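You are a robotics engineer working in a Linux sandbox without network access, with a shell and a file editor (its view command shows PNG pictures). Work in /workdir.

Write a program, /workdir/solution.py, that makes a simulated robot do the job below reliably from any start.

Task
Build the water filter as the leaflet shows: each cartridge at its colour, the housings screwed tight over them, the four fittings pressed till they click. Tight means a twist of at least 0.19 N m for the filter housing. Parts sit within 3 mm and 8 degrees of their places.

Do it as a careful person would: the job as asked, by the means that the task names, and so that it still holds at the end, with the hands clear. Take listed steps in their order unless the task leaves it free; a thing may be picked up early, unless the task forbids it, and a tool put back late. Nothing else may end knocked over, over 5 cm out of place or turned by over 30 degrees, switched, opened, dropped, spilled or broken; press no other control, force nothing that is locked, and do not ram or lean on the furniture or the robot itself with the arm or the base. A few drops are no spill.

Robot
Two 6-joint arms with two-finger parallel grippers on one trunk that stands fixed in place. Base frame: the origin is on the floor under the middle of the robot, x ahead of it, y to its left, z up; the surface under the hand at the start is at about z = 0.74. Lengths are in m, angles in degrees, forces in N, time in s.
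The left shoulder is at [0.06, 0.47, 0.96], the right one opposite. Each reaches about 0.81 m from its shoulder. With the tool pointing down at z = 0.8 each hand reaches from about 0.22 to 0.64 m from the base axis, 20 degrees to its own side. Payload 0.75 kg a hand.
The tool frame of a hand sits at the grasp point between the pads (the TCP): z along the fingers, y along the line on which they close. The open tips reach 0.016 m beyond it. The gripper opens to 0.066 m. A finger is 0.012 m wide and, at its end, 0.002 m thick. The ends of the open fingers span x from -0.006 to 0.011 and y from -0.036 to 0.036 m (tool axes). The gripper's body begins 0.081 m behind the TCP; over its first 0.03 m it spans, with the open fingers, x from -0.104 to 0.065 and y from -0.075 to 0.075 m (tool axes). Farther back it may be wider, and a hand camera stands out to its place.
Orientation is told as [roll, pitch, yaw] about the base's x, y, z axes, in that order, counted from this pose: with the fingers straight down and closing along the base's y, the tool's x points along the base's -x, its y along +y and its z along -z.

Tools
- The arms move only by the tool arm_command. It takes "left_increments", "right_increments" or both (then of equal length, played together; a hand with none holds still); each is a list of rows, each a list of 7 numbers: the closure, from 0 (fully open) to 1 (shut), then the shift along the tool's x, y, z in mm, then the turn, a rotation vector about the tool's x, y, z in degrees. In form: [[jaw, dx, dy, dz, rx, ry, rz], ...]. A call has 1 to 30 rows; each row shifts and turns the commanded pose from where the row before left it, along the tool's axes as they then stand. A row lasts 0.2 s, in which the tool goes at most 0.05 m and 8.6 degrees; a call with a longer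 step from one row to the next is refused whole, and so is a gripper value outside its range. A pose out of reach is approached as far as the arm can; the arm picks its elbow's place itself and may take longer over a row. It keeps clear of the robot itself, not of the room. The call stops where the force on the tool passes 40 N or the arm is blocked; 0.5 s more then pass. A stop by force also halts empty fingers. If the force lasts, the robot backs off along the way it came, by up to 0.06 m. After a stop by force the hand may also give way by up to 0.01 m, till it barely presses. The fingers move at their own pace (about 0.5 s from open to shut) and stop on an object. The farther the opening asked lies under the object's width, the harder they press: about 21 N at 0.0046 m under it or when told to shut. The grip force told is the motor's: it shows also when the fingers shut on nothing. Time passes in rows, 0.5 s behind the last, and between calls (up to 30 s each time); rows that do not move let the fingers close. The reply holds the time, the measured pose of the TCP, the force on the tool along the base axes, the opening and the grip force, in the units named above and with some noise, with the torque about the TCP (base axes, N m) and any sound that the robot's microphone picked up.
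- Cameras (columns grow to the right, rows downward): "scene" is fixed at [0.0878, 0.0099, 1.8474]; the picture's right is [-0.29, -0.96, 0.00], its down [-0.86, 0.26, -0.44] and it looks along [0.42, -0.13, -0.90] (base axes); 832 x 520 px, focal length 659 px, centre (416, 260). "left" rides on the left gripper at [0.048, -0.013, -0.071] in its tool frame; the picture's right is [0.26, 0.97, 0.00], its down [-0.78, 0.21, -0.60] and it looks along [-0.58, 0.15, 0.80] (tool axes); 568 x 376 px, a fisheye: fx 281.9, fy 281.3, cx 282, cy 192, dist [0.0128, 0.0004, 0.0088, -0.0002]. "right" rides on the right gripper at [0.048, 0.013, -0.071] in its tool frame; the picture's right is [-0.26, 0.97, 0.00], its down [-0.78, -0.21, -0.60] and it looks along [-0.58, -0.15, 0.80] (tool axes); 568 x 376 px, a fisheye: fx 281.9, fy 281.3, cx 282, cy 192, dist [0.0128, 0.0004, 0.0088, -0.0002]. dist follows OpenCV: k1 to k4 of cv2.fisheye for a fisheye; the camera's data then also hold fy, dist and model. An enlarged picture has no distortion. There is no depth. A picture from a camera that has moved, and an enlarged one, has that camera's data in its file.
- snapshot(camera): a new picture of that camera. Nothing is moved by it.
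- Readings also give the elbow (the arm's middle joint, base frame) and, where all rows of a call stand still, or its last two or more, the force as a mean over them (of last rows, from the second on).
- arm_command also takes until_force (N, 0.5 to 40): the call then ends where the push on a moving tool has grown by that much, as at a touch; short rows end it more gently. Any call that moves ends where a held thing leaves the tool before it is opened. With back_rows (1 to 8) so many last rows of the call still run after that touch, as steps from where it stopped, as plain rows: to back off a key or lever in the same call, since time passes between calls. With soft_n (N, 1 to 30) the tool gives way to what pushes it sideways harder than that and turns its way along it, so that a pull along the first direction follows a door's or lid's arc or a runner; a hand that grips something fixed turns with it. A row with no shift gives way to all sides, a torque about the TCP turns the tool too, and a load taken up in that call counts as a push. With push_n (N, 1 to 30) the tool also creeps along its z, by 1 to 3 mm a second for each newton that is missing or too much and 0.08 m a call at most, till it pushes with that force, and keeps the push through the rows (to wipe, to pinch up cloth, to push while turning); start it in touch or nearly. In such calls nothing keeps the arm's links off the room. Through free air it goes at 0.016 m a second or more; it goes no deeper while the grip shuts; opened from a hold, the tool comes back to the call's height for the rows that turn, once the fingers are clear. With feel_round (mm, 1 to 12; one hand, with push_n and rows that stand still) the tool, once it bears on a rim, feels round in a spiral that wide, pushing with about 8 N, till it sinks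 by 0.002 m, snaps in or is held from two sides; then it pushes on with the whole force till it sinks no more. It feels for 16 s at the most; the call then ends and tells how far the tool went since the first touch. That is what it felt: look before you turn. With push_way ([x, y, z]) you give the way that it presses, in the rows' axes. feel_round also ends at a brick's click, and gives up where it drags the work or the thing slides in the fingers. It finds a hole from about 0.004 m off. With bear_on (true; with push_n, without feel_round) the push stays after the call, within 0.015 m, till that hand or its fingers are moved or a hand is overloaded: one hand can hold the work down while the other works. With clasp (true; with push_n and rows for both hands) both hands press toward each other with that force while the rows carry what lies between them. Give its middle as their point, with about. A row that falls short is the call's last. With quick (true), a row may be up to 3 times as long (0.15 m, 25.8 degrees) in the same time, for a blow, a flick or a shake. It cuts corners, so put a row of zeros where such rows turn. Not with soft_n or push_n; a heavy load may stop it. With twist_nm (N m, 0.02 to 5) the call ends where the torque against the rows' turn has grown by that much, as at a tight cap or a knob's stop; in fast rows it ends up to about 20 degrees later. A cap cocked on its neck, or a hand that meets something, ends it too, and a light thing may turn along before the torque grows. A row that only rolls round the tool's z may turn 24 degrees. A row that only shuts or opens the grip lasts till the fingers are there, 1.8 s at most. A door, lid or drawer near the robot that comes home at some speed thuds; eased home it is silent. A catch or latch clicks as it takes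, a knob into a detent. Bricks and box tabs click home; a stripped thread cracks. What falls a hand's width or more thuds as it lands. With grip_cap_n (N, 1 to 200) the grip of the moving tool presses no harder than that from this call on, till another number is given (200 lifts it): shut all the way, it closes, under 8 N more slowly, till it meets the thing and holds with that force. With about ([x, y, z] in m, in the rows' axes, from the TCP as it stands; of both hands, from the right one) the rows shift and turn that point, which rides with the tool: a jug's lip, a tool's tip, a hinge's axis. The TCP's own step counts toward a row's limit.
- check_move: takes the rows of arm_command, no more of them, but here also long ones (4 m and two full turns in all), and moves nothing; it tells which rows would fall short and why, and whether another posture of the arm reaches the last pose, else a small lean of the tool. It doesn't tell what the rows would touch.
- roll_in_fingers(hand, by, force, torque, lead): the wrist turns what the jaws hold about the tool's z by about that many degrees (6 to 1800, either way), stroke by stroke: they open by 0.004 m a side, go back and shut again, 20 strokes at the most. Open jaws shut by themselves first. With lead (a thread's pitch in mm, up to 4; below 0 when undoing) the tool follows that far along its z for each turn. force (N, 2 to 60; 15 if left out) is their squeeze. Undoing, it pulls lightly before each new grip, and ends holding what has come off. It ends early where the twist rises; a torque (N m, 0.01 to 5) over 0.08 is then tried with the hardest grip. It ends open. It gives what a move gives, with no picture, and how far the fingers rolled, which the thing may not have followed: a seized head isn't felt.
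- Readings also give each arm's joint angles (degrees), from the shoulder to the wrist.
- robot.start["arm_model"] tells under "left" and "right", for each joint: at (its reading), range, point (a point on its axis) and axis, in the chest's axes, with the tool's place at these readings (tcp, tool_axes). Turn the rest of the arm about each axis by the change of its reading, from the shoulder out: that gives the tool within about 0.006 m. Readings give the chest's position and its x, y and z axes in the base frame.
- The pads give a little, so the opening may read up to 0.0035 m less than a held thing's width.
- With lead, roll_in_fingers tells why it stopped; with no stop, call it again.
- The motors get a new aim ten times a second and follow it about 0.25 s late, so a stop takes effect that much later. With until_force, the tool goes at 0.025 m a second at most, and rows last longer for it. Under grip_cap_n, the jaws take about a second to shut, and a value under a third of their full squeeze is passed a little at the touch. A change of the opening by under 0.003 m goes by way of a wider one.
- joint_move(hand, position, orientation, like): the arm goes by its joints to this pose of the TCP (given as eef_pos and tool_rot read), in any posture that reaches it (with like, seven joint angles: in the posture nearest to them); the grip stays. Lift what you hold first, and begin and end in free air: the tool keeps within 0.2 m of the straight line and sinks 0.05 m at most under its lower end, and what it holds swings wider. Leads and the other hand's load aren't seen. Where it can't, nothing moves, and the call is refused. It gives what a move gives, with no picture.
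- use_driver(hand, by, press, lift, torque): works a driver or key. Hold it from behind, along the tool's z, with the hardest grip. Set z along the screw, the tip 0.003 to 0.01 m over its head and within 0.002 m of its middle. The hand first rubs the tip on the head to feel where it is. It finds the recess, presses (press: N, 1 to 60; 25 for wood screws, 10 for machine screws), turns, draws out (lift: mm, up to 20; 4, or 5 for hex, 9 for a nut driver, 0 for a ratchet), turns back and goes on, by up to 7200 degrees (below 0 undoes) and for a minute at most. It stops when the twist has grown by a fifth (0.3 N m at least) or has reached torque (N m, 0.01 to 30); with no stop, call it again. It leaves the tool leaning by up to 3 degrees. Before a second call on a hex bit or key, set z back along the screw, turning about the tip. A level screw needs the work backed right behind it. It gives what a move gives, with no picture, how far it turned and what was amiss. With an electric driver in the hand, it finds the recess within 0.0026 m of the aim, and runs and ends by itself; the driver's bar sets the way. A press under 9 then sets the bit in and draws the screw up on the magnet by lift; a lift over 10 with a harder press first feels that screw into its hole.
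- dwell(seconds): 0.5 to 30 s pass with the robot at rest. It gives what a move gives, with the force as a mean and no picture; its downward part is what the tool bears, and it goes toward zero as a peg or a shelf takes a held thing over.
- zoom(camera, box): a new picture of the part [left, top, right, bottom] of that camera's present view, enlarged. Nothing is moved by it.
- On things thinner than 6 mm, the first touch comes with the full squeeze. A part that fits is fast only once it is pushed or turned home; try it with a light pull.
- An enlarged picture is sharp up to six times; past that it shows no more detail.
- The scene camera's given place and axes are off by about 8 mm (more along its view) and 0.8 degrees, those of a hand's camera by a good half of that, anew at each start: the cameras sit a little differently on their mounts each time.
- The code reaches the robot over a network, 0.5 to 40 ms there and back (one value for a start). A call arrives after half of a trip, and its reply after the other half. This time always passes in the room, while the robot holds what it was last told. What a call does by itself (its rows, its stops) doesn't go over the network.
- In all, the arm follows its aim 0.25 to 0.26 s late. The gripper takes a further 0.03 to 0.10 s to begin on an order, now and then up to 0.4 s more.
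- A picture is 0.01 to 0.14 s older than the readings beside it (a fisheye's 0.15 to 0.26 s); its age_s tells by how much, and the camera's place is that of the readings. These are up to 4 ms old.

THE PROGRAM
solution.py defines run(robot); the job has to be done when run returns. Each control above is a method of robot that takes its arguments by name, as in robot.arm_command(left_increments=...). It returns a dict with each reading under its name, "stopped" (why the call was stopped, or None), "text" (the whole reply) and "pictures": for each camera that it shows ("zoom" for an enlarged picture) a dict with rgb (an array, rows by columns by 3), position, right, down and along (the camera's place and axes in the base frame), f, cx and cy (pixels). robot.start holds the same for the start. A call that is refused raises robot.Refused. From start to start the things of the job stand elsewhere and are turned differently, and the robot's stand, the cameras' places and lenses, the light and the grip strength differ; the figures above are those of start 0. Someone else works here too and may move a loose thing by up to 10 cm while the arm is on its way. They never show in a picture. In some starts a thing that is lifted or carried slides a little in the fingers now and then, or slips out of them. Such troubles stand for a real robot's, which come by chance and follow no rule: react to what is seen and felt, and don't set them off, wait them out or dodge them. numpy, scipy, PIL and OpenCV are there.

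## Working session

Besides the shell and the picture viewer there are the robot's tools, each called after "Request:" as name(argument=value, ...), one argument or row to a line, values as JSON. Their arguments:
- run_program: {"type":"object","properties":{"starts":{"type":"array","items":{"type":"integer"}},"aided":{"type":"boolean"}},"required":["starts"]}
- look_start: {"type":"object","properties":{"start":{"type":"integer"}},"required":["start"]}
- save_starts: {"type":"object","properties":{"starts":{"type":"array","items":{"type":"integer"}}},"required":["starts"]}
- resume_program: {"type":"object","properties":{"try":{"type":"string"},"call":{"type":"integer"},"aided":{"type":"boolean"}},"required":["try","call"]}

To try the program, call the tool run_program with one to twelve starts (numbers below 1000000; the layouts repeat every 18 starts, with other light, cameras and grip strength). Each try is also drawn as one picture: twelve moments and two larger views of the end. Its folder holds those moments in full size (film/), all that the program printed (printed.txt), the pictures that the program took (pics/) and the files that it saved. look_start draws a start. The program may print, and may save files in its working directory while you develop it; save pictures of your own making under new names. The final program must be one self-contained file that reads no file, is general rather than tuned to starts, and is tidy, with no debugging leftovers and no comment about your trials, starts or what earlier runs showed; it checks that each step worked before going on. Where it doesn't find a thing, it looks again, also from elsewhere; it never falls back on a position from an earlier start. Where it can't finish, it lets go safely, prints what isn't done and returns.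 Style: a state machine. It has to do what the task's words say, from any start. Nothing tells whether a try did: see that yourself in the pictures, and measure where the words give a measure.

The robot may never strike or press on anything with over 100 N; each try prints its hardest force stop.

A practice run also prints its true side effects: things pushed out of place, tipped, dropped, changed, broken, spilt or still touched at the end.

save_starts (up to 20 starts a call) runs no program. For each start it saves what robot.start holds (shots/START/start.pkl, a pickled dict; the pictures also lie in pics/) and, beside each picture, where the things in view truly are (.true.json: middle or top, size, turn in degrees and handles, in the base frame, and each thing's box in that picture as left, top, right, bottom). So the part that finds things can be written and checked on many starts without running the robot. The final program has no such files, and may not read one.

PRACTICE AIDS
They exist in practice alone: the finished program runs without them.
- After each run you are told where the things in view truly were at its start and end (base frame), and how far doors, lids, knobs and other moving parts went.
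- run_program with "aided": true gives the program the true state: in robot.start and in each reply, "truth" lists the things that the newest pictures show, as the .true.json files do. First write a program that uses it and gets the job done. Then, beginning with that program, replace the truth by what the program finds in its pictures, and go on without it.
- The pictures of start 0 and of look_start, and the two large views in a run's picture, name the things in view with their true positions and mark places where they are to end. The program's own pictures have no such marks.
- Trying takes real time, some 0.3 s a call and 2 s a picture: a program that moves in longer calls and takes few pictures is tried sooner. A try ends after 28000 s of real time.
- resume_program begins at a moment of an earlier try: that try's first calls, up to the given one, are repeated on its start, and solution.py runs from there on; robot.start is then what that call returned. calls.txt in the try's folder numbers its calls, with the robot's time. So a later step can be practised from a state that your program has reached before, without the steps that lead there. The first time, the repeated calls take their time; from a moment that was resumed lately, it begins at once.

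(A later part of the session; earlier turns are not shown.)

Request:
run_program(
  starts=[166,171,189,207,225,107,174,175,176,177,178,179],
)

```text
start 166: the program ran to its end; ended at 905 s after 636 calls; force stops 0; side effects: none; picture: runs/029_start166/film.png
truly, at the start (base frame, m): filter base middle [0.399, -0.216, 0.778], turned -164.0 degrees; sediment cartridge middle [0.382, 0.025, 0.795], turned 39.0 degrees; carbon cartridge middle [0.498, 0.102, 0.795], turned -102.0 degrees; fine cartridge middle [0.557, -0.015, 0.795], turned -7.0 degrees; filter housing middle [0.454, -0.364, 0.804], turned -48.0 degrees; filter housing middle [0.48, -0.45, 0.804], turned -90.0 degrees; filter housing middle [0.654, -0.328, 0.774], turned -86.0 degrees; vent stopper middle [0.289, -0.068, 0.763], turned 81.0 degrees; tap knob middle [0.249, 0.025, 0.754], turned -151.0 degrees; inlet elbow middle [0.484, -0.003, 0.757], turned 25.0 degrees; spout middle [0.606, -0.206, 0.754], turned -169.0 degrees; water filter parts board middle [0.43, -0.17, 0.752], turned -90.0 degrees; red long-sleeved top middle [0.5, 0.248, 0.768], its own corners (two of the hem, then the upper outer ends) [[0.513, 0.164, 0.744], [0.469, 0.173, 0.741], [0.427, 0.252, 0.755], [0.498, 0.308, 0.755]], the middle of its top edge [0.419, 0.269, 0.753], 15% lying open
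truly, at the end (base frame, m): filter base middle [0.398, -0.218, 0.778], turned -164.0 degrees; sediment cartridge middle [0.487, -0.217, 0.838], turned 13.0 degrees; carbon cartridge middle [0.404, -0.241, 0.838], turned 109.0 degrees; fine cartridge middle [0.322, -0.265, 0.838], turned 152.0 degrees; filter housing middle [0.404, -0.241, 0.839], turned -32.0 degrees; filter housing middle [0.487, -0.217, 0.839], turned -55.0 degrees; filter housing middle [0.322, -0.265, 0.839], turned -169.0 degrees; vent stopper middle [0.428, -0.169, 0.785], turned 84.0 degrees; tap knob middle [0.346, -0.195, 0.793], turned -94.0 degrees; inlet elbow middle [0.495, -0.15, 0.79], turned -163.0 degrees; spout middle [0.282, -0.189, 0.825], turned -166.0 degrees
[0] forced nothing
[636] The filter is built.
[636] END t904 real 2096 cpu 142 xxxxxxxxxx setbacks 3

start 171: the program ran to its end; ended at 1282 s after 805 calls; force stops 0; side effects: none; picture: runs/029_start171/film.png
truly, at the start (base frame, m): filter base middle [0.591, -0.086, 0.776], turned 176.0 degrees; sediment cartridge middle [0.377, 0.034, 0.795], turned -51.0 degrees; carbon cartridge middle [0.523, 0.12, 0.795], turned -174.0 degrees; fine cartridge middle [0.579, 0.041, 0.795], turned -179.0 degrees; filter housing middle [0.487, -0.261, 0.804], turned -42.0 degrees; filter housing middle [0.515, -0.397, 0.804], turned -90.0 degrees; filter housing middle [0.616, -0.273, 0.804], turned 122.0 degrees; vent stopper middle [0.474, 0.166, 0.763], turned 111.0 degrees; tap knob middle [0.585, -0.393, 0.758], turned 36.0 degrees; inlet elbow middle [0.39, -0.079, 0.757], turned 124.0 degrees; spout middle [0.366, -0.388, 0.759], turned 44.0 degrees; folded teal t-shirt middle [0.423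, -0.558, 0.771], turned -89.0 degrees; folded teal t-shirt middle [0.417, -0.552, 0.75], turned -91.0 degrees; water filter parts board middle [0.465, -0.117, 0.752], turned -90.0 degrees; yellow t-shirt middle [0.644, -0.545, 0.769], its own corners (two of the hem, then the upper outer ends) [[0.692, -0.565, 0.742], [0.626, -0.559, 0.741], [0.558, -0.565, 0.741], [0.709, -0.507, 0.741]], the middle of its top edge [0.589, -0.53, 0.762], 20% lying open
truly, at the end (base frame, m): filter base middle [0.587, -0.101, 0.776], turned -176.0 degrees; sediment cartridge middle [0.675, -0.118, 0.834], turned -98.0 degrees; carbon cartridge middle [0.59, -0.124, 0.836], turned 161.0 degrees; fine cartridge middle [0.505, -0.131, 0.838], turned -161.0 degrees; filter housing middle [0.504, -0.131, 0.838], turned -38.0 degrees; filter housing middle [0.59, -0.124, 0.836], turned -70.0 degrees; filter housing middle [0.676, -0.118, 0.835], turned 22.0 degrees; vent stopper middle [0.627, -0.059, 0.782], turned -20.0 degrees; tap knob middle [0.542, -0.068, 0.791], turned 130.0 degrees; inlet elbow middle [0.696, -0.055, 0.785], turned 179.0 degrees; spout middle [0.48, -0.048, 0.825], turned -177.0 degrees
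[0] forced scout
[805] The filter is built.
[805] END t1282 real 2983 cpu 192 xxxxxxxxxx setbacks 3

start 189: the program ran to its end; ended at 1178 s after 726 calls; force stops 0; side effects: none; picture: runs/029_start189/film.png
truly, at the start (base frame, m): filter base middle [0.591, -0.086, 0.776], turned 176.0 degrees; sediment cartridge middle [0.377, 0.034, 0.795], turned -51.0 degrees; carbon cartridge middle [0.523, 0.12, 0.795], turned -174.0 degrees; fine cartridge middle [0.579, 0.041, 0.795], turned -179.0 degrees; filter housing middle [0.487, -0.261, 0.804], turned -42.0 degrees; filter housing middle [0.515, -0.397, 0.804], turned -90.0 degrees; filter housing middle [0.616, -0.273, 0.804], turned 122.0 degrees; vent stopper middle [0.474, 0.166, 0.763], turned 111.0 degrees; tap knob middle [0.585, -0.393, 0.758], turned 36.0 degrees; inlet elbow middle [0.39, -0.079, 0.757], turned 124.0 degrees; spout middle [0.366, -0.388, 0.759], turned 44.0 degrees; water filter parts board middle [0.465, -0.117, 0.752], turned -90.0 degrees; folded teal t-shirt middle [0.423, -0.558, 0.771], turned -89.0 degrees; folded teal t-shirt middle [0.417, -0.552, 0.75], turned -91.0 degrees
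truly, at the end (base frame, m): filter base middle [0.599, -0.077, 0.776], turned 178.0 degrees; sediment cartridge middle [0.685, -0.103, 0.834], turned -113.0 degrees; carbon cartridge middle [0.599, -0.101, 0.836], turned -161.0 degrees; fine cartridge middle [0.514, -0.098, 0.838], turned 134.0 degrees; filter housing middle [0.599, -0.101, 0.836], turned -58.0 degrees; filter housing middle [0.513, -0.098, 0.838], turned -61.0 degrees; filter housing middle [0.685, -0.103, 0.834], turned 75.0 degrees; vent stopper middle [0.643, -0.04, 0.781], turned -11.0 degrees; tap knob middle [0.557, -0.04, 0.791], turned 139.0 degrees; inlet elbow middle [0.712, -0.042, 0.785], turned 178.0 degrees; spout middle [0.497, -0.014, 0.825], turned 178.0 degrees
[0] forced nothing
[726] The filter is built.
[726] END t1178 real 2738 cpu 161 xxxxxxxxxx setbacks 1

start 207: the program ran to its end; ended at 1178 s after 700 calls; force stops 0; side effects: none; picture: runs/029_start207/film.png
truly, at the start (base frame, m): filter base middle [0.591, -0.086, 0.776], turned 176.0 degrees; sediment cartridge middle [0.377, 0.034, 0.795], turned -51.0 degrees; carbon cartridge middle [0.523, 0.12, 0.795], turned -174.0 degrees; fine cartridge middle [0.579, 0.041, 0.795], turned -179.0 degrees; filter housing middle [0.487, -0.261, 0.804], turned -42.0 degrees; filter housing middle [0.515, -0.397, 0.804], turned -90.0 degrees; filter housing middle [0.616, -0.273, 0.804], turned 122.0 degrees; vent stopper middle [0.474, 0.166, 0.763], turned 111.0 degrees; tap knob middle [0.585, -0.393, 0.758], turned 36.0 degrees; inlet elbow middle [0.39, -0.079, 0.757], turned 124.0 degrees; spout middle [0.366, -0.388, 0.759], turned 44.0 degrees; water filter parts board middle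 [0.465, -0.117, 0.752], turned -90.0 degrees; folded teal t-shirt middle [0.423, -0.558, 0.771], turned -89.0 degrees; folded teal t-shirt middle [0.417, -0.552, 0.75], turned -91.0 degrees; yellow t-shirt middle [0.644, -0.545, 0.769], its own corners (two of the hem, then the upper outer ends) [[0.692, -0.565, 0.742], [0.626, -0.559, 0.741], [0.558, -0.565, 0.741], [0.709, -0.507, 0.741]], the middle of its top edge [0.589, -0.53, 0.762], 20% lying open; red long-sleeved top middle [0.55, 0.298, 0.768], its own corners (two of the hem, then the upper outer ends) [[0.563, 0.214, 0.744], [0.519, 0.223, 0.741], [0.477, 0.302, 0.755], [0.548, 0.358, 0.755]], the middle of its top edge [0.469, 0.319, 0.753], 15% lying open
truly, at the end (base frame, m): filter base middle [0.59, -0.102, 0.776], turned -178.0 degrees; sediment cartridge middle [0.677, -0.122, 0.834], turned -95.0 degrees; carbon cartridge middle [0.592, -0.126, 0.836], turned 159.0 degrees; fine cartridge middle [0.507, -0.129, 0.838], turned -162.0 degrees; filter housing middle [0.506, -0.13, 0.838], turned -27.0 degrees; filter housing middle [0.592, -0.126, 0.836], turned -54.0 degrees; filter housing middle [0.678, -0.123, 0.835], turned 94.0 degrees; vent stopper middle [0.631, -0.063, 0.782], turned -9.0 degrees; tap knob middle [0.546, -0.068, 0.791], turned -172.0 degrees; inlet elbow middle [0.7, -0.06, 0.785], turned 178.0 degrees; spout middle [0.485, -0.046, 0.825], turned 180.0 degrees
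[0] forced far parking
[700] The filter is built.
[700] END t1178 real 2680 cpu 172 xxxxxxxxxx setbacks 0

start 225: the program ran to its end; ended at 1285 s after 800 calls; force stops 0; side effects: none; picture: runs/029_start225/film.png
truly, at the start (base frame, m): filter base middle [0.591, -0.087, 0.776], turned 176.0 degrees; sediment cartridge middle [0.377, 0.034, 0.795], turned -52.0 degrees; carbon cartridge middle [0.523, 0.119, 0.795], turned -174.0 degrees; fine cartridge middle [0.579, 0.04, 0.795], turned -179.0 degrees; filter housing middle [0.487, -0.262, 0.804], turned -42.0 degrees; filter housing middle [0.515, -0.398, 0.804], turned -90.0 degrees; filter housing middle [0.616, -0.274, 0.804], turned 122.0 degrees; vent stopper middle [0.474, 0.165, 0.763], turned 110.0 degrees; tap knob middle [0.585, -0.394, 0.758], turned 35.0 degrees; inlet elbow middle [0.39, -0.08, 0.757], turned 124.0 degrees; spout middle [0.366, -0.388, 0.759], turned 44.0 degrees; water filter parts board middle [0.465, -0.118, 0.752], turned -90.0 degrees; folded teal t-shirt middle [0.423, -0.558, 0.771], turned -89.0 degrees; folded teal t-shirt middle [0.416, -0.553, 0.75], turned -91.0 degrees; red long-sleeved top middle [0.55, 0.298, 0.768], its own corners (two of the hem, then the upper outer ends) [[0.563, 0.214, 0.744], [0.519, 0.223, 0.741], [0.477, 0.302, 0.755], [0.548, 0.358, 0.755]], the middle of its top edge [0.469, 0.319, 0.753], 15% lying open; yellow t-shirt middle [0.643, -0.545, 0.769], its own corners (two of the hem, then the upper outer ends) [[0.692, -0.565, 0.742], [0.626, -0.56, 0.741], [0.558, -0.565, 0.741], [0.709, -0.507, 0.741]], the middle of its top edge [0.589, -0.53, 0.762], 20% lying open
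truly, at the end (base frame, m): filter base middle [0.597, -0.09, 0.776], turned 175.0 degrees; sediment cartridge middle [0.681, -0.123, 0.834], turned -103.0 degrees; carbon cartridge middle [0.596, -0.114, 0.836], turned -156.0 degrees; fine cartridge middle [0.511, -0.106, 0.838], turned 130.0 degrees; filter housing middle [0.681, -0.122, 0.835], turned 163.0 degrees; filter housing middle [0.51, -0.106, 0.838], turned -49.0 degrees; filter housing middle [0.596, -0.114, 0.836], turned 132.0 degrees; vent stopper middle [0.643, -0.057, 0.781], turned -14.0 degrees; tap knob middle [0.558, -0.051, 0.791], turned 135.0 degrees; inlet elbow middle [0.712, -0.063, 0.785], turned 174.0 degrees; spout middle [0.499, -0.021, 0.825], turned 177.0 degrees
[0] forced nothing
[800] The filter is built.
[800] END t1285 real 2898 cpu 177 xxxxxxxxxx setbacks 1

start 107: the program ran to its end; ended at 1307 s after 769 calls; force stops 0; side effects: none; picture: runs/029_start107/film.png
truly, at the start (base frame, m): filter base middle [0.525, -0.07, 0.778], turned -90.0 degrees; sediment cartridge middle [0.404, 0.085, 0.795], turned 170.0 degrees; carbon cartridge middle [0.528, 0.163, 0.795], turned -101.0 degrees; fine cartridge middle [0.605, 0.101, 0.795], turned -85.0 degrees; filter housing middle [0.47, -0.251, 0.804], turned -120.0 degrees; filter housing middle [0.557, -0.313, 0.804], turned -109.0 degrees; filter housing middle [0.706, -0.196, 0.767], turned -92.0 degrees; vent stopper middle [0.286, -0.095, 0.754], turned 154.0 degrees; tap knob middle [0.317, -0.031, 0.758], turned 58.0 degrees; inlet elbow middle [0.692, 0.15, 0.748], turned 122.0 degrees; spout middle [0.323, -0.144, 0.753], turned 62.0 degrees; water filter parts board middle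 [0.48, -0.07, 0.752], turned -90.0 degrees; folded teal t-shirt middle [0.423, -0.508, 0.771], turned -89.0 degrees; folded teal t-shirt middle [0.416, -0.503, 0.75], turned -91.0 degrees; red long-sleeved top middle [0.55, 0.348, 0.768], its own corners (two of the hem, then the upper outer ends) [[0.563, 0.264, 0.744], [0.519, 0.273, 0.741], [0.477, 0.352, 0.755], [0.548, 0.408, 0.755]], the middle of its top edge [0.469, 0.369, 0.753], 15% lying open
truly, at the end (base frame, m): filter base middle [0.526, -0.065, 0.778], turned -88.0 degrees; sediment cartridge middle [0.547, 0.021, 0.838], turned 155.0 degrees; carbon cartridge middle [0.55, -0.064, 0.838], turned -155.0 degrees; fine cartridge middle [0.554, -0.15, 0.838], turned -142.0 degrees; filter housing middle [0.546, 0.022, 0.839], turned -22.0 degrees; filter housing middle [0.55, -0.064, 0.839], turned 2.0 degrees; filter housing middle [0.553, -0.15, 0.839], turned 74.0 degrees; vent stopper middle [0.486, -0.024, 0.785], turned -99.0 degrees; tap knob middle [0.491, -0.11, 0.793], turned -44.0 degrees; inlet elbow middle [0.483, 0.045, 0.79], turned -88.0 degrees; spout middle [0.47, -0.171, 0.825], turned -89.0 degrees
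[0] forced nothing
[769] The filter is built.
[769] END t1306 real 3053 cpu 154 xxxxxxxxxx setbacks 2

start 174: the program ran to its end; ended at 940 s after 629 calls; force stops 0; side effects: none; picture: runs/029_start174/film.png
truly, at the start (base frame, m): filter base middle [0.447, -0.155, 0.778], turned 15.0 degrees; sediment cartridge middle [0.426, 0.076, 0.795], turned 95.0 degrees; carbon cartridge middle [0.553, 0.167, 0.795], turned -33.0 degrees; fine cartridge middle [0.59, 0.033, 0.795], turned 141.0 degrees; filter housing middle [0.44, -0.3, 0.804], turned -123.0 degrees; filter housing middle [0.53, -0.4, 0.804], turned -90.0 degrees; filter housing middle [0.622, -0.339, 0.804], turned 148.0 degrees; vent stopper middle [0.401, 0.217, 0.754], turned 50.0 degrees; tap knob middle [0.635, -0.144, 0.758], turned 88.0 degrees; inlet elbow middle [0.318, 0.118, 0.756], turned -60.0 degrees; spout middle [0.631, -0.212, 0.759], turned -97.0 degrees; folded teal t-shirt middle [0.423, -0.558, 0.771], turned -89.0 degrees; folded teal t-shirt middle [0.416, -0.553, 0.75], turned -91.0 degrees; yellow t-shirt middle [0.643, -0.545, 0.769], its own corners (two of the hem, then the upper outer ends) [[0.692, -0.565, 0.742], [0.626, -0.56, 0.741], [0.558, -0.565, 0.741], [0.709, -0.507, 0.741]], the middle of its top edge [0.589, -0.53, 0.762], 20% lying open; water filter parts board middle [0.48, -0.12, 0.752], turned -90.0 degrees
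truly, at the end (base frame, m): filter base middle [0.448, -0.154, 0.778], turned 15.0 degrees; sediment cartridge middle [0.359, -0.152, 0.838], turned 87.0 degrees; carbon cartridge middle [0.441, -0.13, 0.838], turned -137.0 degrees; fine cartridge middle [0.524, -0.109, 0.838], turned 96.0 degrees; filter housing middle [0.441, -0.131, 0.839], turned -102.0 degrees; filter housing middle [0.358, -0.153, 0.839], turned -74.0 degrees; filter housing middle [0.525, -0.109, 0.839], turned 163.0 degrees; vent stopper middle [0.416, -0.202, 0.785], turned 63.0 degrees; tap knob middle [0.498, -0.178, 0.793], turned 149.0 degrees; inlet elbow middle [0.349, -0.22, 0.79], turned 15.0 degrees; spout middle [0.563, -0.186, 0.825], turned 13.0 degrees
[0] forced nothing
[629] The filter is built.
[629] END t939 real 2164 cpu 142 xxxxxxxxxx setbacks 1

start 175: the program ran to its end; ended at 1282 s after 826 calls; force stops 0; side effects: kids top1 on the floor; kids top1 was pushed out of place; picture: runs/029_start175/film.png
truly, at the start (base frame, m): filter base middle [0.531, -0.057, 0.778], turned 173.0 degrees; sediment cartridge middle [0.435, 0.126, 0.795], turned -105.0 degrees; carbon cartridge middle [0.53, 0.155, 0.795], turned -90.0 degrees; fine cartridge middle [0.622, 0.112, 0.795], turned -21.0 degrees; filter housing middle [0.473, -0.292, 0.804], turned 100.0 degrees; filter housing middle [0.495, -0.4, 0.804], turned 20.0 degrees; filter housing middle [0.588, -0.291, 0.804], turned 65.0 degrees; vent stopper middle [0.396, 0.182, 0.763], turned 121.0 degrees; tap knob middle [0.431, -0.202, 0.758], turned -158.0 degrees; inlet elbow middle [0.52, 0.086, 0.757], turned 91.0 degrees; spout middle [0.358, -0.07, 0.759], turned -111.0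 degrees; water filter parts board middle [0.48, -0.12, 0.752], turned -90.0 degrees; red long-sleeved top middle [0.55, 0.298, 0.768], its own corners (two of the hem, then the upper outer ends) [[0.563, 0.214, 0.744], [0.519, 0.223, 0.741], [0.477, 0.302, 0.755], [0.548, 0.358, 0.755]], the middle of its top edge [0.469, 0.319, 0.753], 15% lying open
truly, at the end (base frame, m): filter base middle [0.602, 0.242, 0.778], turned 169.0 degrees; sediment cartridge middle [0.682, 0.203, 0.838], turned -130.0 degrees; carbon cartridge middle [0.598, 0.219, 0.838], turned 170.0 degrees; fine cartridge middle [0.513, 0.235, 0.838], turned -12.0 degrees; filter housing middle [0.513, 0.234, 0.839], turned 119.0 degrees; filter housing middle [0.682, 0.203, 0.839], turned -81.0 degrees; filter housing middle [0.597, 0.219, 0.839], turned 85.0 degrees; vent stopper middle [0.651, 0.272, 0.785], turned -44.0 degrees; tap knob middle [0.566, 0.285, 0.793], turned -24.0 degrees; inlet elbow middle [0.596, 0.394, 0.757], turned 90.0 degrees; spout middle [0.432, 0.239, 0.759], turned -111.0 degrees
[0] forced scout
[826] Not done: inlet elbow, spout, putting the board and the base back.
[826] END t1282 real 3095 cpu 155 xxxxxxxx.. setbacks 25

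start 176: the program ran to its end; ended at 1144 s after 726 calls; force stops 0; side effects: none; picture: runs/029_start176/film.png
truly, at the start (base frame, m): filter base middle [0.575, -0.07, 0.778], turned -90.0 degrees; sediment cartridge middle [0.5, 0.099, 0.795], turned -20.0 degrees; carbon cartridge middle [0.537, 0.217, 0.795], turned 118.0 degrees; fine cartridge middle [0.685, 0.166, 0.795], turned -144.0 degrees; filter housing middle [0.503, -0.325, 0.804], turned -112.0 degrees; filter housing middle [0.639, -0.346, 0.804], turned -69.0 degrees; filter housing middle [0.694, -0.22, 0.804], turned 87.0 degrees; vent stopper middle [0.46, -0.134, 0.763], turned 17.0 degrees; tap knob middle [0.336, -0.085, 0.749], turned -95.0 degrees; inlet elbow middle [0.388, 0.059, 0.757], turned -9.0 degrees; spout middle [0.4, -0.057, 0.759], turned 91.0 degrees; water filter parts board middle [0.53, -0.07, 0.752], turned -90.0 degrees; folded teal t-shirt middle [0.473, -0.508, 0.771], turned -89.0 degrees; folded teal t-shirt middle [0.466, -0.503, 0.75], turned -91.0 degrees
truly, at the end (base frame, m): filter base middle [0.578, -0.073, 0.778], turned -88.0 degrees; sediment cartridge middle [0.598, 0.014, 0.838], turned -31.0 degrees; carbon cartridge middle [0.602, -0.073, 0.838], turned -45.0 degrees; fine cartridge middle [0.604, -0.158, 0.838], turned -112.0 degrees; filter housing middle [0.604, -0.158, 0.839], turned -96.0 degrees; filter housing middle [0.602, -0.072, 0.839], turned -95.0 degrees; filter housing middle [0.599, 0.014, 0.839], turned 88.0 degrees; vent stopper middle [0.538, -0.031, 0.785], turned -40.0 degrees; tap knob middle [0.543, -0.117, 0.793], turned -94.0 degrees; inlet elbow middle [0.536, 0.038, 0.79], turned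 -88.0 degrees; spout middle [0.521, -0.178, 0.825], turned -90.0 degrees
[0] forced nothing
[726] The filter is built.
[726] END t1144 real 2757 cpu 136 xxxxxxxxxx setbacks 0

start 177: the program ran to its end; ended at 1019 s after 677 calls; force stops 0; side effects: none; picture: runs/029_start177/film.png
truly, at the start (base frame, m): filter base middle [0.493, -0.122, 0.777], turned -2.0 degrees; sediment cartridge middle [0.433, -0.003, 0.795], turned -112.0 degrees; carbon cartridge middle [0.477, 0.115, 0.795], turned 98.0 degrees; fine cartridge middle [0.499, 0.054, 0.795], turned -34.0 degrees; filter housing middle [0.412, -0.337, 0.804], turned -58.0 degrees; filter housing middle [0.479, -0.447, 0.804], turned -89.0 degrees; filter housing middle [0.569, -0.248, 0.804], turned 33.0 degrees; vent stopper middle [0.626, 0.045, 0.754], turned -106.0 degrees; tap knob middle [0.297, -0.465, 0.758], turned -108.0 degrees; inlet elbow middle [0.287, -0.234, 0.757], turned -126.0 degrees; spout middle [0.259, -0.1, 0.753], turned 53.0 degrees; water filter parts board middle [0.423, -0.168, 0.752], turned -89.0 degrees; folded teal t-shirt middle [0.373, -0.608, 0.771], turned -89.0 degrees; folded teal t-shirt middle [0.367, -0.602, 0.75], turned -91.0 degrees; red long-sleeved top middle [0.5, 0.248, 0.768], its own corners (two of the hem, then the upper outer ends) [[0.513, 0.164, 0.744], [0.469, 0.173, 0.741], [0.427, 0.252, 0.755], [0.498, 0.308, 0.755]], the middle of its top edge [0.419, 0.269, 0.753], 15% lying open
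truly, at the end (base frame, m): filter base middle [0.512, -0.114, 0.777], turned -8.0 degrees; sediment cartridge middle [0.431, -0.078, 0.838], turned -132.0 degrees; carbon cartridge middle [0.516, -0.09, 0.836], turned 105.0 degrees; fine cartridge middle [0.601, -0.101, 0.835], turned -42.0 degrees; filter housing middle [0.431, -0.078, 0.838], turned -50.0 degrees; filter housing middle [0.516, -0.09, 0.837], turned -66.0 degrees; filter housing middle [0.601, -0.102, 0.835], turned 11.0 degrees; vent stopper middle [0.464, -0.146, 0.784], turned -180.0 degrees; tap knob middle [0.55, -0.155, 0.79], turned 171.0 degrees; inlet elbow middle [0.396, -0.136, 0.79], turned -7.0 degrees; spout middle [0.607, -0.187, 0.822], turned -8.0 degrees; folded teal t-shirt middle [0.373, -0.608, 0.771], turned -89.0 degrees; folded teal t-shirt middle [0.367, -0.602, 0.75], turned -91.0 degrees
[0] forced nothing
[677] The filter is built.
[677] END t1018 real 2456 cpu 137 xxxxxxxxxx setbacks 2

start 178: the program ran to its end; ended at 793 s after 560 calls; force stops 0; side effects: none; picture: runs/029_start178/film.png
truly, at the start (base frame, m): filter base middle [0.377, -0.227, 0.778], turned 12.0 degrees; sediment cartridge middle [0.374, -0.062, 0.795], turned -23.0 degrees; carbon cartridge middle [0.482, 0.069, 0.795], turned -164.0 degrees; fine cartridge middle [0.545, -0.046, 0.795], turned -45.0 degrees; filter housing middle [0.396, -0.392, 0.804], turned -54.0 degrees; filter housing middle [0.48, -0.45, 0.804], turned -90.0 degrees; filter housing middle [0.576, -0.379, 0.804], turned -32.0 degrees; vent stopper middle [0.438, -0.013, 0.763], turned -135.0 degrees; tap knob middle [0.66, -0.214, 0.749], turned -26.0 degrees; inlet elbow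 middle [0.586, 0.039, 0.757], turned 134.0 degrees; spout middle [0.312, -0.365, 0.763], turned 94.0 degrees; red long-sleeved top middle [0.5, 0.248, 0.768], its own corners (two of the hem, then the upper outer ends) [[0.513, 0.164, 0.744], [0.469, 0.173, 0.741], [0.427, 0.252, 0.755], [0.498, 0.308, 0.755]], the middle of its top edge [0.419, 0.269, 0.753], 15% lying open; folded teal t-shirt middle [0.373, -0.608, 0.771], turned -89.0 degrees; water filter parts board middle [0.43, -0.17, 0.752], turned -90.0 degrees; folded teal t-shirt middle [0.367, -0.602, 0.75], turned -91.0 degrees
truly, at the end (base frame, m): filter base middle [0.376, -0.227, 0.778], turned 11.0 degrees; sediment cartridge middle [0.287, -0.221, 0.838], turned -27.0 degrees; carbon cartridge middle [0.372, -0.204, 0.838], turned 57.0 degrees; fine cartridge middle [0.456, -0.186, 0.838], turned -49.0 degrees; filter housing middle [0.456, -0.187, 0.839], turned -43.0 degrees; filter housing middle [0.287, -0.221, 0.839], turned -63.0 degrees; filter housing middle [0.372, -0.204, 0.839], turned -1.0 degrees; vent stopper middle [0.342, -0.273, 0.785], turned -79.0 degrees; tap knob middle [0.426, -0.254, 0.793], turned 45.0 degrees; inlet elbow middle [0.274, -0.287, 0.79], turned 12.0 degrees; spout middle [0.49, -0.266, 0.825], turned 10.0 degrees
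[0] forced far parking
[560] The filter is built.
[560] END t792 real 1820 cpu 133 xxxxxxxxxx setbacks 1

start 179: the program ran to its end; ended at 1370 s after 746 calls; force stops 0; side effects: none; picture: runs/029_start179/film.png
truly, at the start (base frame, m): filter base middle [0.525, -0.07, 0.778], turned -90.0 degrees; sediment cartridge middle [0.404, 0.085, 0.795], turned 170.0 degrees; carbon cartridge middle [0.528, 0.163, 0.795], turned -101.0 degrees; fine cartridge middle [0.605, 0.101, 0.795], turned -85.0 degrees; filter housing middle [0.47, -0.251, 0.804], turned -120.0 degrees; filter housing middle [0.557, -0.313, 0.804], turned -109.0 degrees; filter housing middle [0.706, -0.196, 0.767], turned -92.0 degrees; vent stopper middle [0.286, -0.095, 0.754], turned 154.0 degrees; tap knob middle [0.317, -0.031, 0.758], turned 58.0 degrees; inlet elbow middle [0.692, 0.15, 0.748], turned 122.0 degrees; spout middle [0.323, -0.144, 0.753], turned 62.0 degrees; water filter parts board middle [0.48, -0.07, 0.752], turned -90.0 degrees; red long-sleeved top middle [0.55, 0.348, 0.768], its own corners (two of the hem, then the upper outer ends) [[0.563, 0.264, 0.744], [0.519, 0.273, 0.741], [0.477, 0.352, 0.755], [0.548, 0.408, 0.755]], the middle of its top edge [0.469, 0.369, 0.753], 15% lying open
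truly, at the end (base frame, m): filter base middle [0.527, -0.067, 0.778], turned -87.0 degrees; sediment cartridge middle [0.547, 0.02, 0.838], turned 154.0 degrees; carbon cartridge middle [0.551, -0.066, 0.838], turned -158.0 degrees; fine cartridge middle [0.555, -0.152, 0.838], turned -158.0 degrees; filter housing middle [0.547, 0.02, 0.839], turned 3.0 degrees; filter housing middle [0.551, -0.066, 0.839], turned -66.0 degrees; filter housing middle [0.555, -0.152, 0.839], turned 93.0 degrees; vent stopper middle [0.487, -0.026, 0.785], turned 22.0 degrees; tap knob middle [0.493, -0.112, 0.793], turned -14.0 degrees; inlet elbow middle [0.484, 0.043, 0.79], turned -88.0 degrees; spout middle [0.472, -0.174, 0.825], turned -87.0 degrees
[0] forced nothing
[746] The filter is built.
[746] END t1369 real 2955 cpu 166 xxxxxxxxxx setbacks 0
```

```bash
cd /workdir; cat dev/show.sh; grep -nE "forced|Setback|MOVE_WORK|useful|survey|SCOUT|LOOK_ROUND|PICK|both|TIDY|!!" runs/029_start175/log.txt | cut -c1-260 | head -120
```

```text
# usage: show.sh RUN START [from call] [to call] [pattern]
awk -v a=${3:-0} -v b=${4:-99999} '{n=substr($1,2)+0; if(n>=a&&n<=b)print}' /workdir/runs/$1_start$2/log.txt | grep -E "${5:-PICK|Setback|MOVE_|TIDY|INSPECT|SET_DOWN|SEARCH|seated|stroke|END|heard: (pop|thud|crack)|Traceback}" | sed 's/  */ /g' | cut -c1-${W:-130}
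1:[0 t0] forced scout
2:[0 t0] LOOK_ROUND 
5:[8 t15]   survey boa?(0,0,0;0) bas?(0,0,0;0) lea?(0,70,132;0) car?(0,0,46;0) car?(0,0,46;0) car?(0,0,46;0) hou?(0,0,56;0) hou?(0,0,56;0) hou?(0,0,56;0) sto?(0,0,19;0) kno?(0,0,10;0) elb?(4,0,24;0) spo?(15,0,55;0) yaw 0
6:[8 t15] SCOUT 
10:[11 t21] LOOK_ROUND 
23:[31 t34]   survey boa(540,201,749;0) bas(525,-54,779;1) lea(826,-67,867;2) car(615,105,795;0) car(524,148,795;0) car(431,121,795;2) hou(468,-294,796;1) hou(490,-401,796;0) hou(583,-293,796;2) sto(392,176,768;0) kno(426,-203,750;0) elb(518,85,758;90) spo(347
34:[42 t70]   useful 60.7 None None
35:[42 t70]   useful 60.7 None None
37:[43 t70] PICK sediment cartridge right w39 36>34 filter base c0.1
72:[66 t109] PICK fine cartridge left w39 34>34 filter base c0.2
120:[104 t172] PICK carbon cartridge left w39 58>58 filter base c0.9
155:[129 t211] PICK housing right w54 43>43 filter base c0.4
350:[288 t488] PICK housing right w54 26>24 filter base c0.0
482:[408 t703] PICK housing right w54 12>12 filter base c0.0
579:[491 t809]   !! right hand out of reach, approached as far as the arm can: row 1 (row 1: the arm can't take that pose from this posture; short by 0.0 m and 3.0 degrees) 
592:[501 t817] PICK vent stopper left w16 43>43 filter base c0.8
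597:[505 t830] Setback: the vent stopper is not where it was.
599:[506 t830] LOOK_ROUND 
602:[512 t836]   survey boa(550,197,749;0) bas(525,-66,777;0) lea(833,-62,869;2) car(436,-75,832;0) car(520,-90,832;0) car(605,-105,832;0) hou(436,-75,833;0) hou(605,-105,834;0) hou(520,-90,833;0) sto(398,166,768;0) kno(432,-202,750;0) elb(523,89,758;90) spo(3
604:[513 t836] PICK vent stopper left w16 43>43 filter base c0.8
608:[517 t846] Setback: the vent stopper is not where it was.
610:[518 t846] LOOK_ROUND 
613:[526 t854]   survey boa(550,197,749;0) bas(525,-66,777;0) lea(833,-62,869;2) car(436,-75,832;0) car(520,-90,832;0) car(605,-105,832;0) hou(436,-75,833;0) hou(605,-105,834;0) hou(520,-90,833;0) sto(398,168,765;42) kno(432,-202,750;0) elb(523,89,758;90) spo(
615:[527 t854] PICK vent stopper left w16 1>43 filter base c0.6
619:[530 t863] Setback: the vent stopper is not where it was.
621:[531 t863] LOOK_ROUND 
624:[538 t869]   survey boa(550,197,749;0) bas(525,-66,777;0) lea(833,-62,869;2) car(436,-75,832;0) car(520,-90,832;0) car(605,-105,832;0) hou(436,-75,833;0) hou(605,-105,834;0) hou(520,-90,833;0) sto(398,168,765;42) kno(432,-202,750;0) elb(523,89,758;90) spo(
626:[539 t869] PICK vent stopper left w16 1>43 filter base c0.6
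630:[542 t878] Setback: the vent stopper is not where it was.
632:[543 t878] LOOK_ROUND 
635:[550 t884]   survey boa(550,197,749;0) bas(525,-66,777;0) lea(833,-62,869;2) car(436,-75,832;0) car(520,-90,832;0) car(605,-105,832;0) hou(436,-75,833;0) hou(605,-105,834;0) hou(520,-90,833;0) sto(398,168,765;42) kno(432,-202,750;0) elb(523,89,758;90) spo(
637:[551 t884] PICK vent stopper left w16 1>43 filter base c0.6
641:[554 t893] Setback: the vent stopper is not where it was.
643:[555 t893] LOOK_ROUND 
645:[561 t900]   survey boa(550,197,749;0) bas(525,-66,777;0) lea(833,-62,869;2) car(436,-75,832;0) car(520,-90,832;0) car(605,-105,832;0) hou(436,-75,833;0) hou(605,-105,834;0) hou(520,-90,833;0) sto?(398,168,765;42) kno(432,-202,750;0) elb(523,89,758;90) spo
650:[564 t908] PICK vent stopper left w16 33>43 filter base c0.7
654:[566 t913] Setback: the vent stopper is not where it was.
656:[567 t913] LOOK_ROUND 
658:[573 t919]   survey boa(550,197,749;0) bas(525,-66,777;0) lea(833,-62,869;2) car(436,-75,832;0) car(520,-90,832;0) car(605,-105,832;0) hou(436,-75,833;0) hou(605,-105,834;0) hou(520,-90,833;0) sto?(399,174,768;10) kno(432,-202,750;0) elb(523,89,758;90) spo
663:[576 t927] PICK vent stopper left w16 38>43 filter base c0.8
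667:[578 t932] Setback: the vent stopper is not where it was.
669:[579 t932] LOOK_ROUND 
671:[585 t939]   survey boa(550,197,749;0) bas(525,-66,777;0) lea(833,-62,869;2) car(436,-75,832;0) car(520,-90,832;0) car(605,-105,832;0) hou(436,-75,833;0) hou(605,-105,834;0) hou(520,-90,833;0) sto?(398,175,768;6) kno(432,-202,750;0) elb(523,89,758;90) spo(
676:[588 t947] PICK vent stopper left w16 38>52 table c7.6
696:[604 t974] PICK vent stopper left w16 50>43 filter base c4.3
712:[616 t997] Setback: the fingers missed the vent stopper.
714:[617 t997] PICK vent stopper left w16 27>58 filter base c1.4
728:[627 t1013]   !! stopped in row 4 (left hand): the held thing left the tool; the commanded pose is now the measured one
730:[628 t1013] Setback: the vent stopper slipped out of the fingers.
732:[629 t1013] LOOK_ROUND 
735:[636 t1019]   survey boa(549,198,749;0) bas(524,-65,777;0) lea(832,-61,869;2) car(435,-74,832;0) car(520,-89,832;0) car(604,-104,832;0) hou(435,-74,833;0) hou(604,-104,834;0) hou(520,-89,833;0) sto(408,262,758;95) kno(431,-202,750;0) elb(522,89,758;90) spo
737:[637 t1019] PICK vent stopper left w16 37>58 filter base c1.4
751:[647 t1035] Setback: the fingers missed the vent stopper.
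753:[648 t1035] PICK vent stopper left w16 39>43 filter base c2.6
784:[669 t1065]   !! heard: snap 
796:[674 t1068] PICK tap knob right w26 24>24 table c2.4
818:[693 t1105] Setback: the tap knob is not where it was.
820:[695 t1105] LOOK_ROUND 
823:[702 t1114]   survey boa(550,198,749;0) bas(523,-66,777;1) lea(833,-61,869;2) car(434,-75,832;1) car(519,-90,832;1) car(604,-105,832;1) hou(434,-75,833;1) hou(604,-105,834;1) hou(519,-90,834;1) sto(572,-36,784;1) kno(404,86,759;0) elb(522,90,758;90) spo(35
825:[704 t1114] PICK tap knob left w26 24>24 filter base c0.2
855:[727 t1147]   !! heard: snap 
866:[734 t1153] Setback: no way to take the inlet elbow.
872:[738 t1156] Setback: no way to take the inlet elbow.
876:[742 t1161] Setback: no way to take the inlet elbow.
880:[746 t1166] Setback: no way to take the inlet elbow.
884:[750 t1171] Setback: no way to take the inlet elbow.
887:[753 t1178]   useful 30.6 None None
888:[753 t1178]   useful 30.6 None None
892:[758 t1191] Setback: no way to take the inlet elbow.
896:[762 t1194] Setback: no way to take the inlet elbow.
900:[766 t1197] Setback: no way to take the inlet elbow.
904:[770 t1200] Setback: no way to take the inlet elbow.
908:[774 t1202] Setback: no way to take the inlet elbow.
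912:[778 t1205] Setback: no way to take the inlet elbow.
916:[782 t1208] Setback: no way to take the inlet elbow.
920:[786 t1211] Setback: no way to take the inlet elbow.
924:[790 t1214] Setback: no way to take the inlet elbow.
928:[791 t1220] TIDY 
948:[814 t1262]    both True (array([448.2, -14.9, 765.3]), array([-11.3, -15.5,   7. ]), 0.0509) (array([450.5, 380.9, 771.3]), array([ 6.3, -4.8, -3.7]), 0.0379)
957:[822 t1269] TIDY 
```

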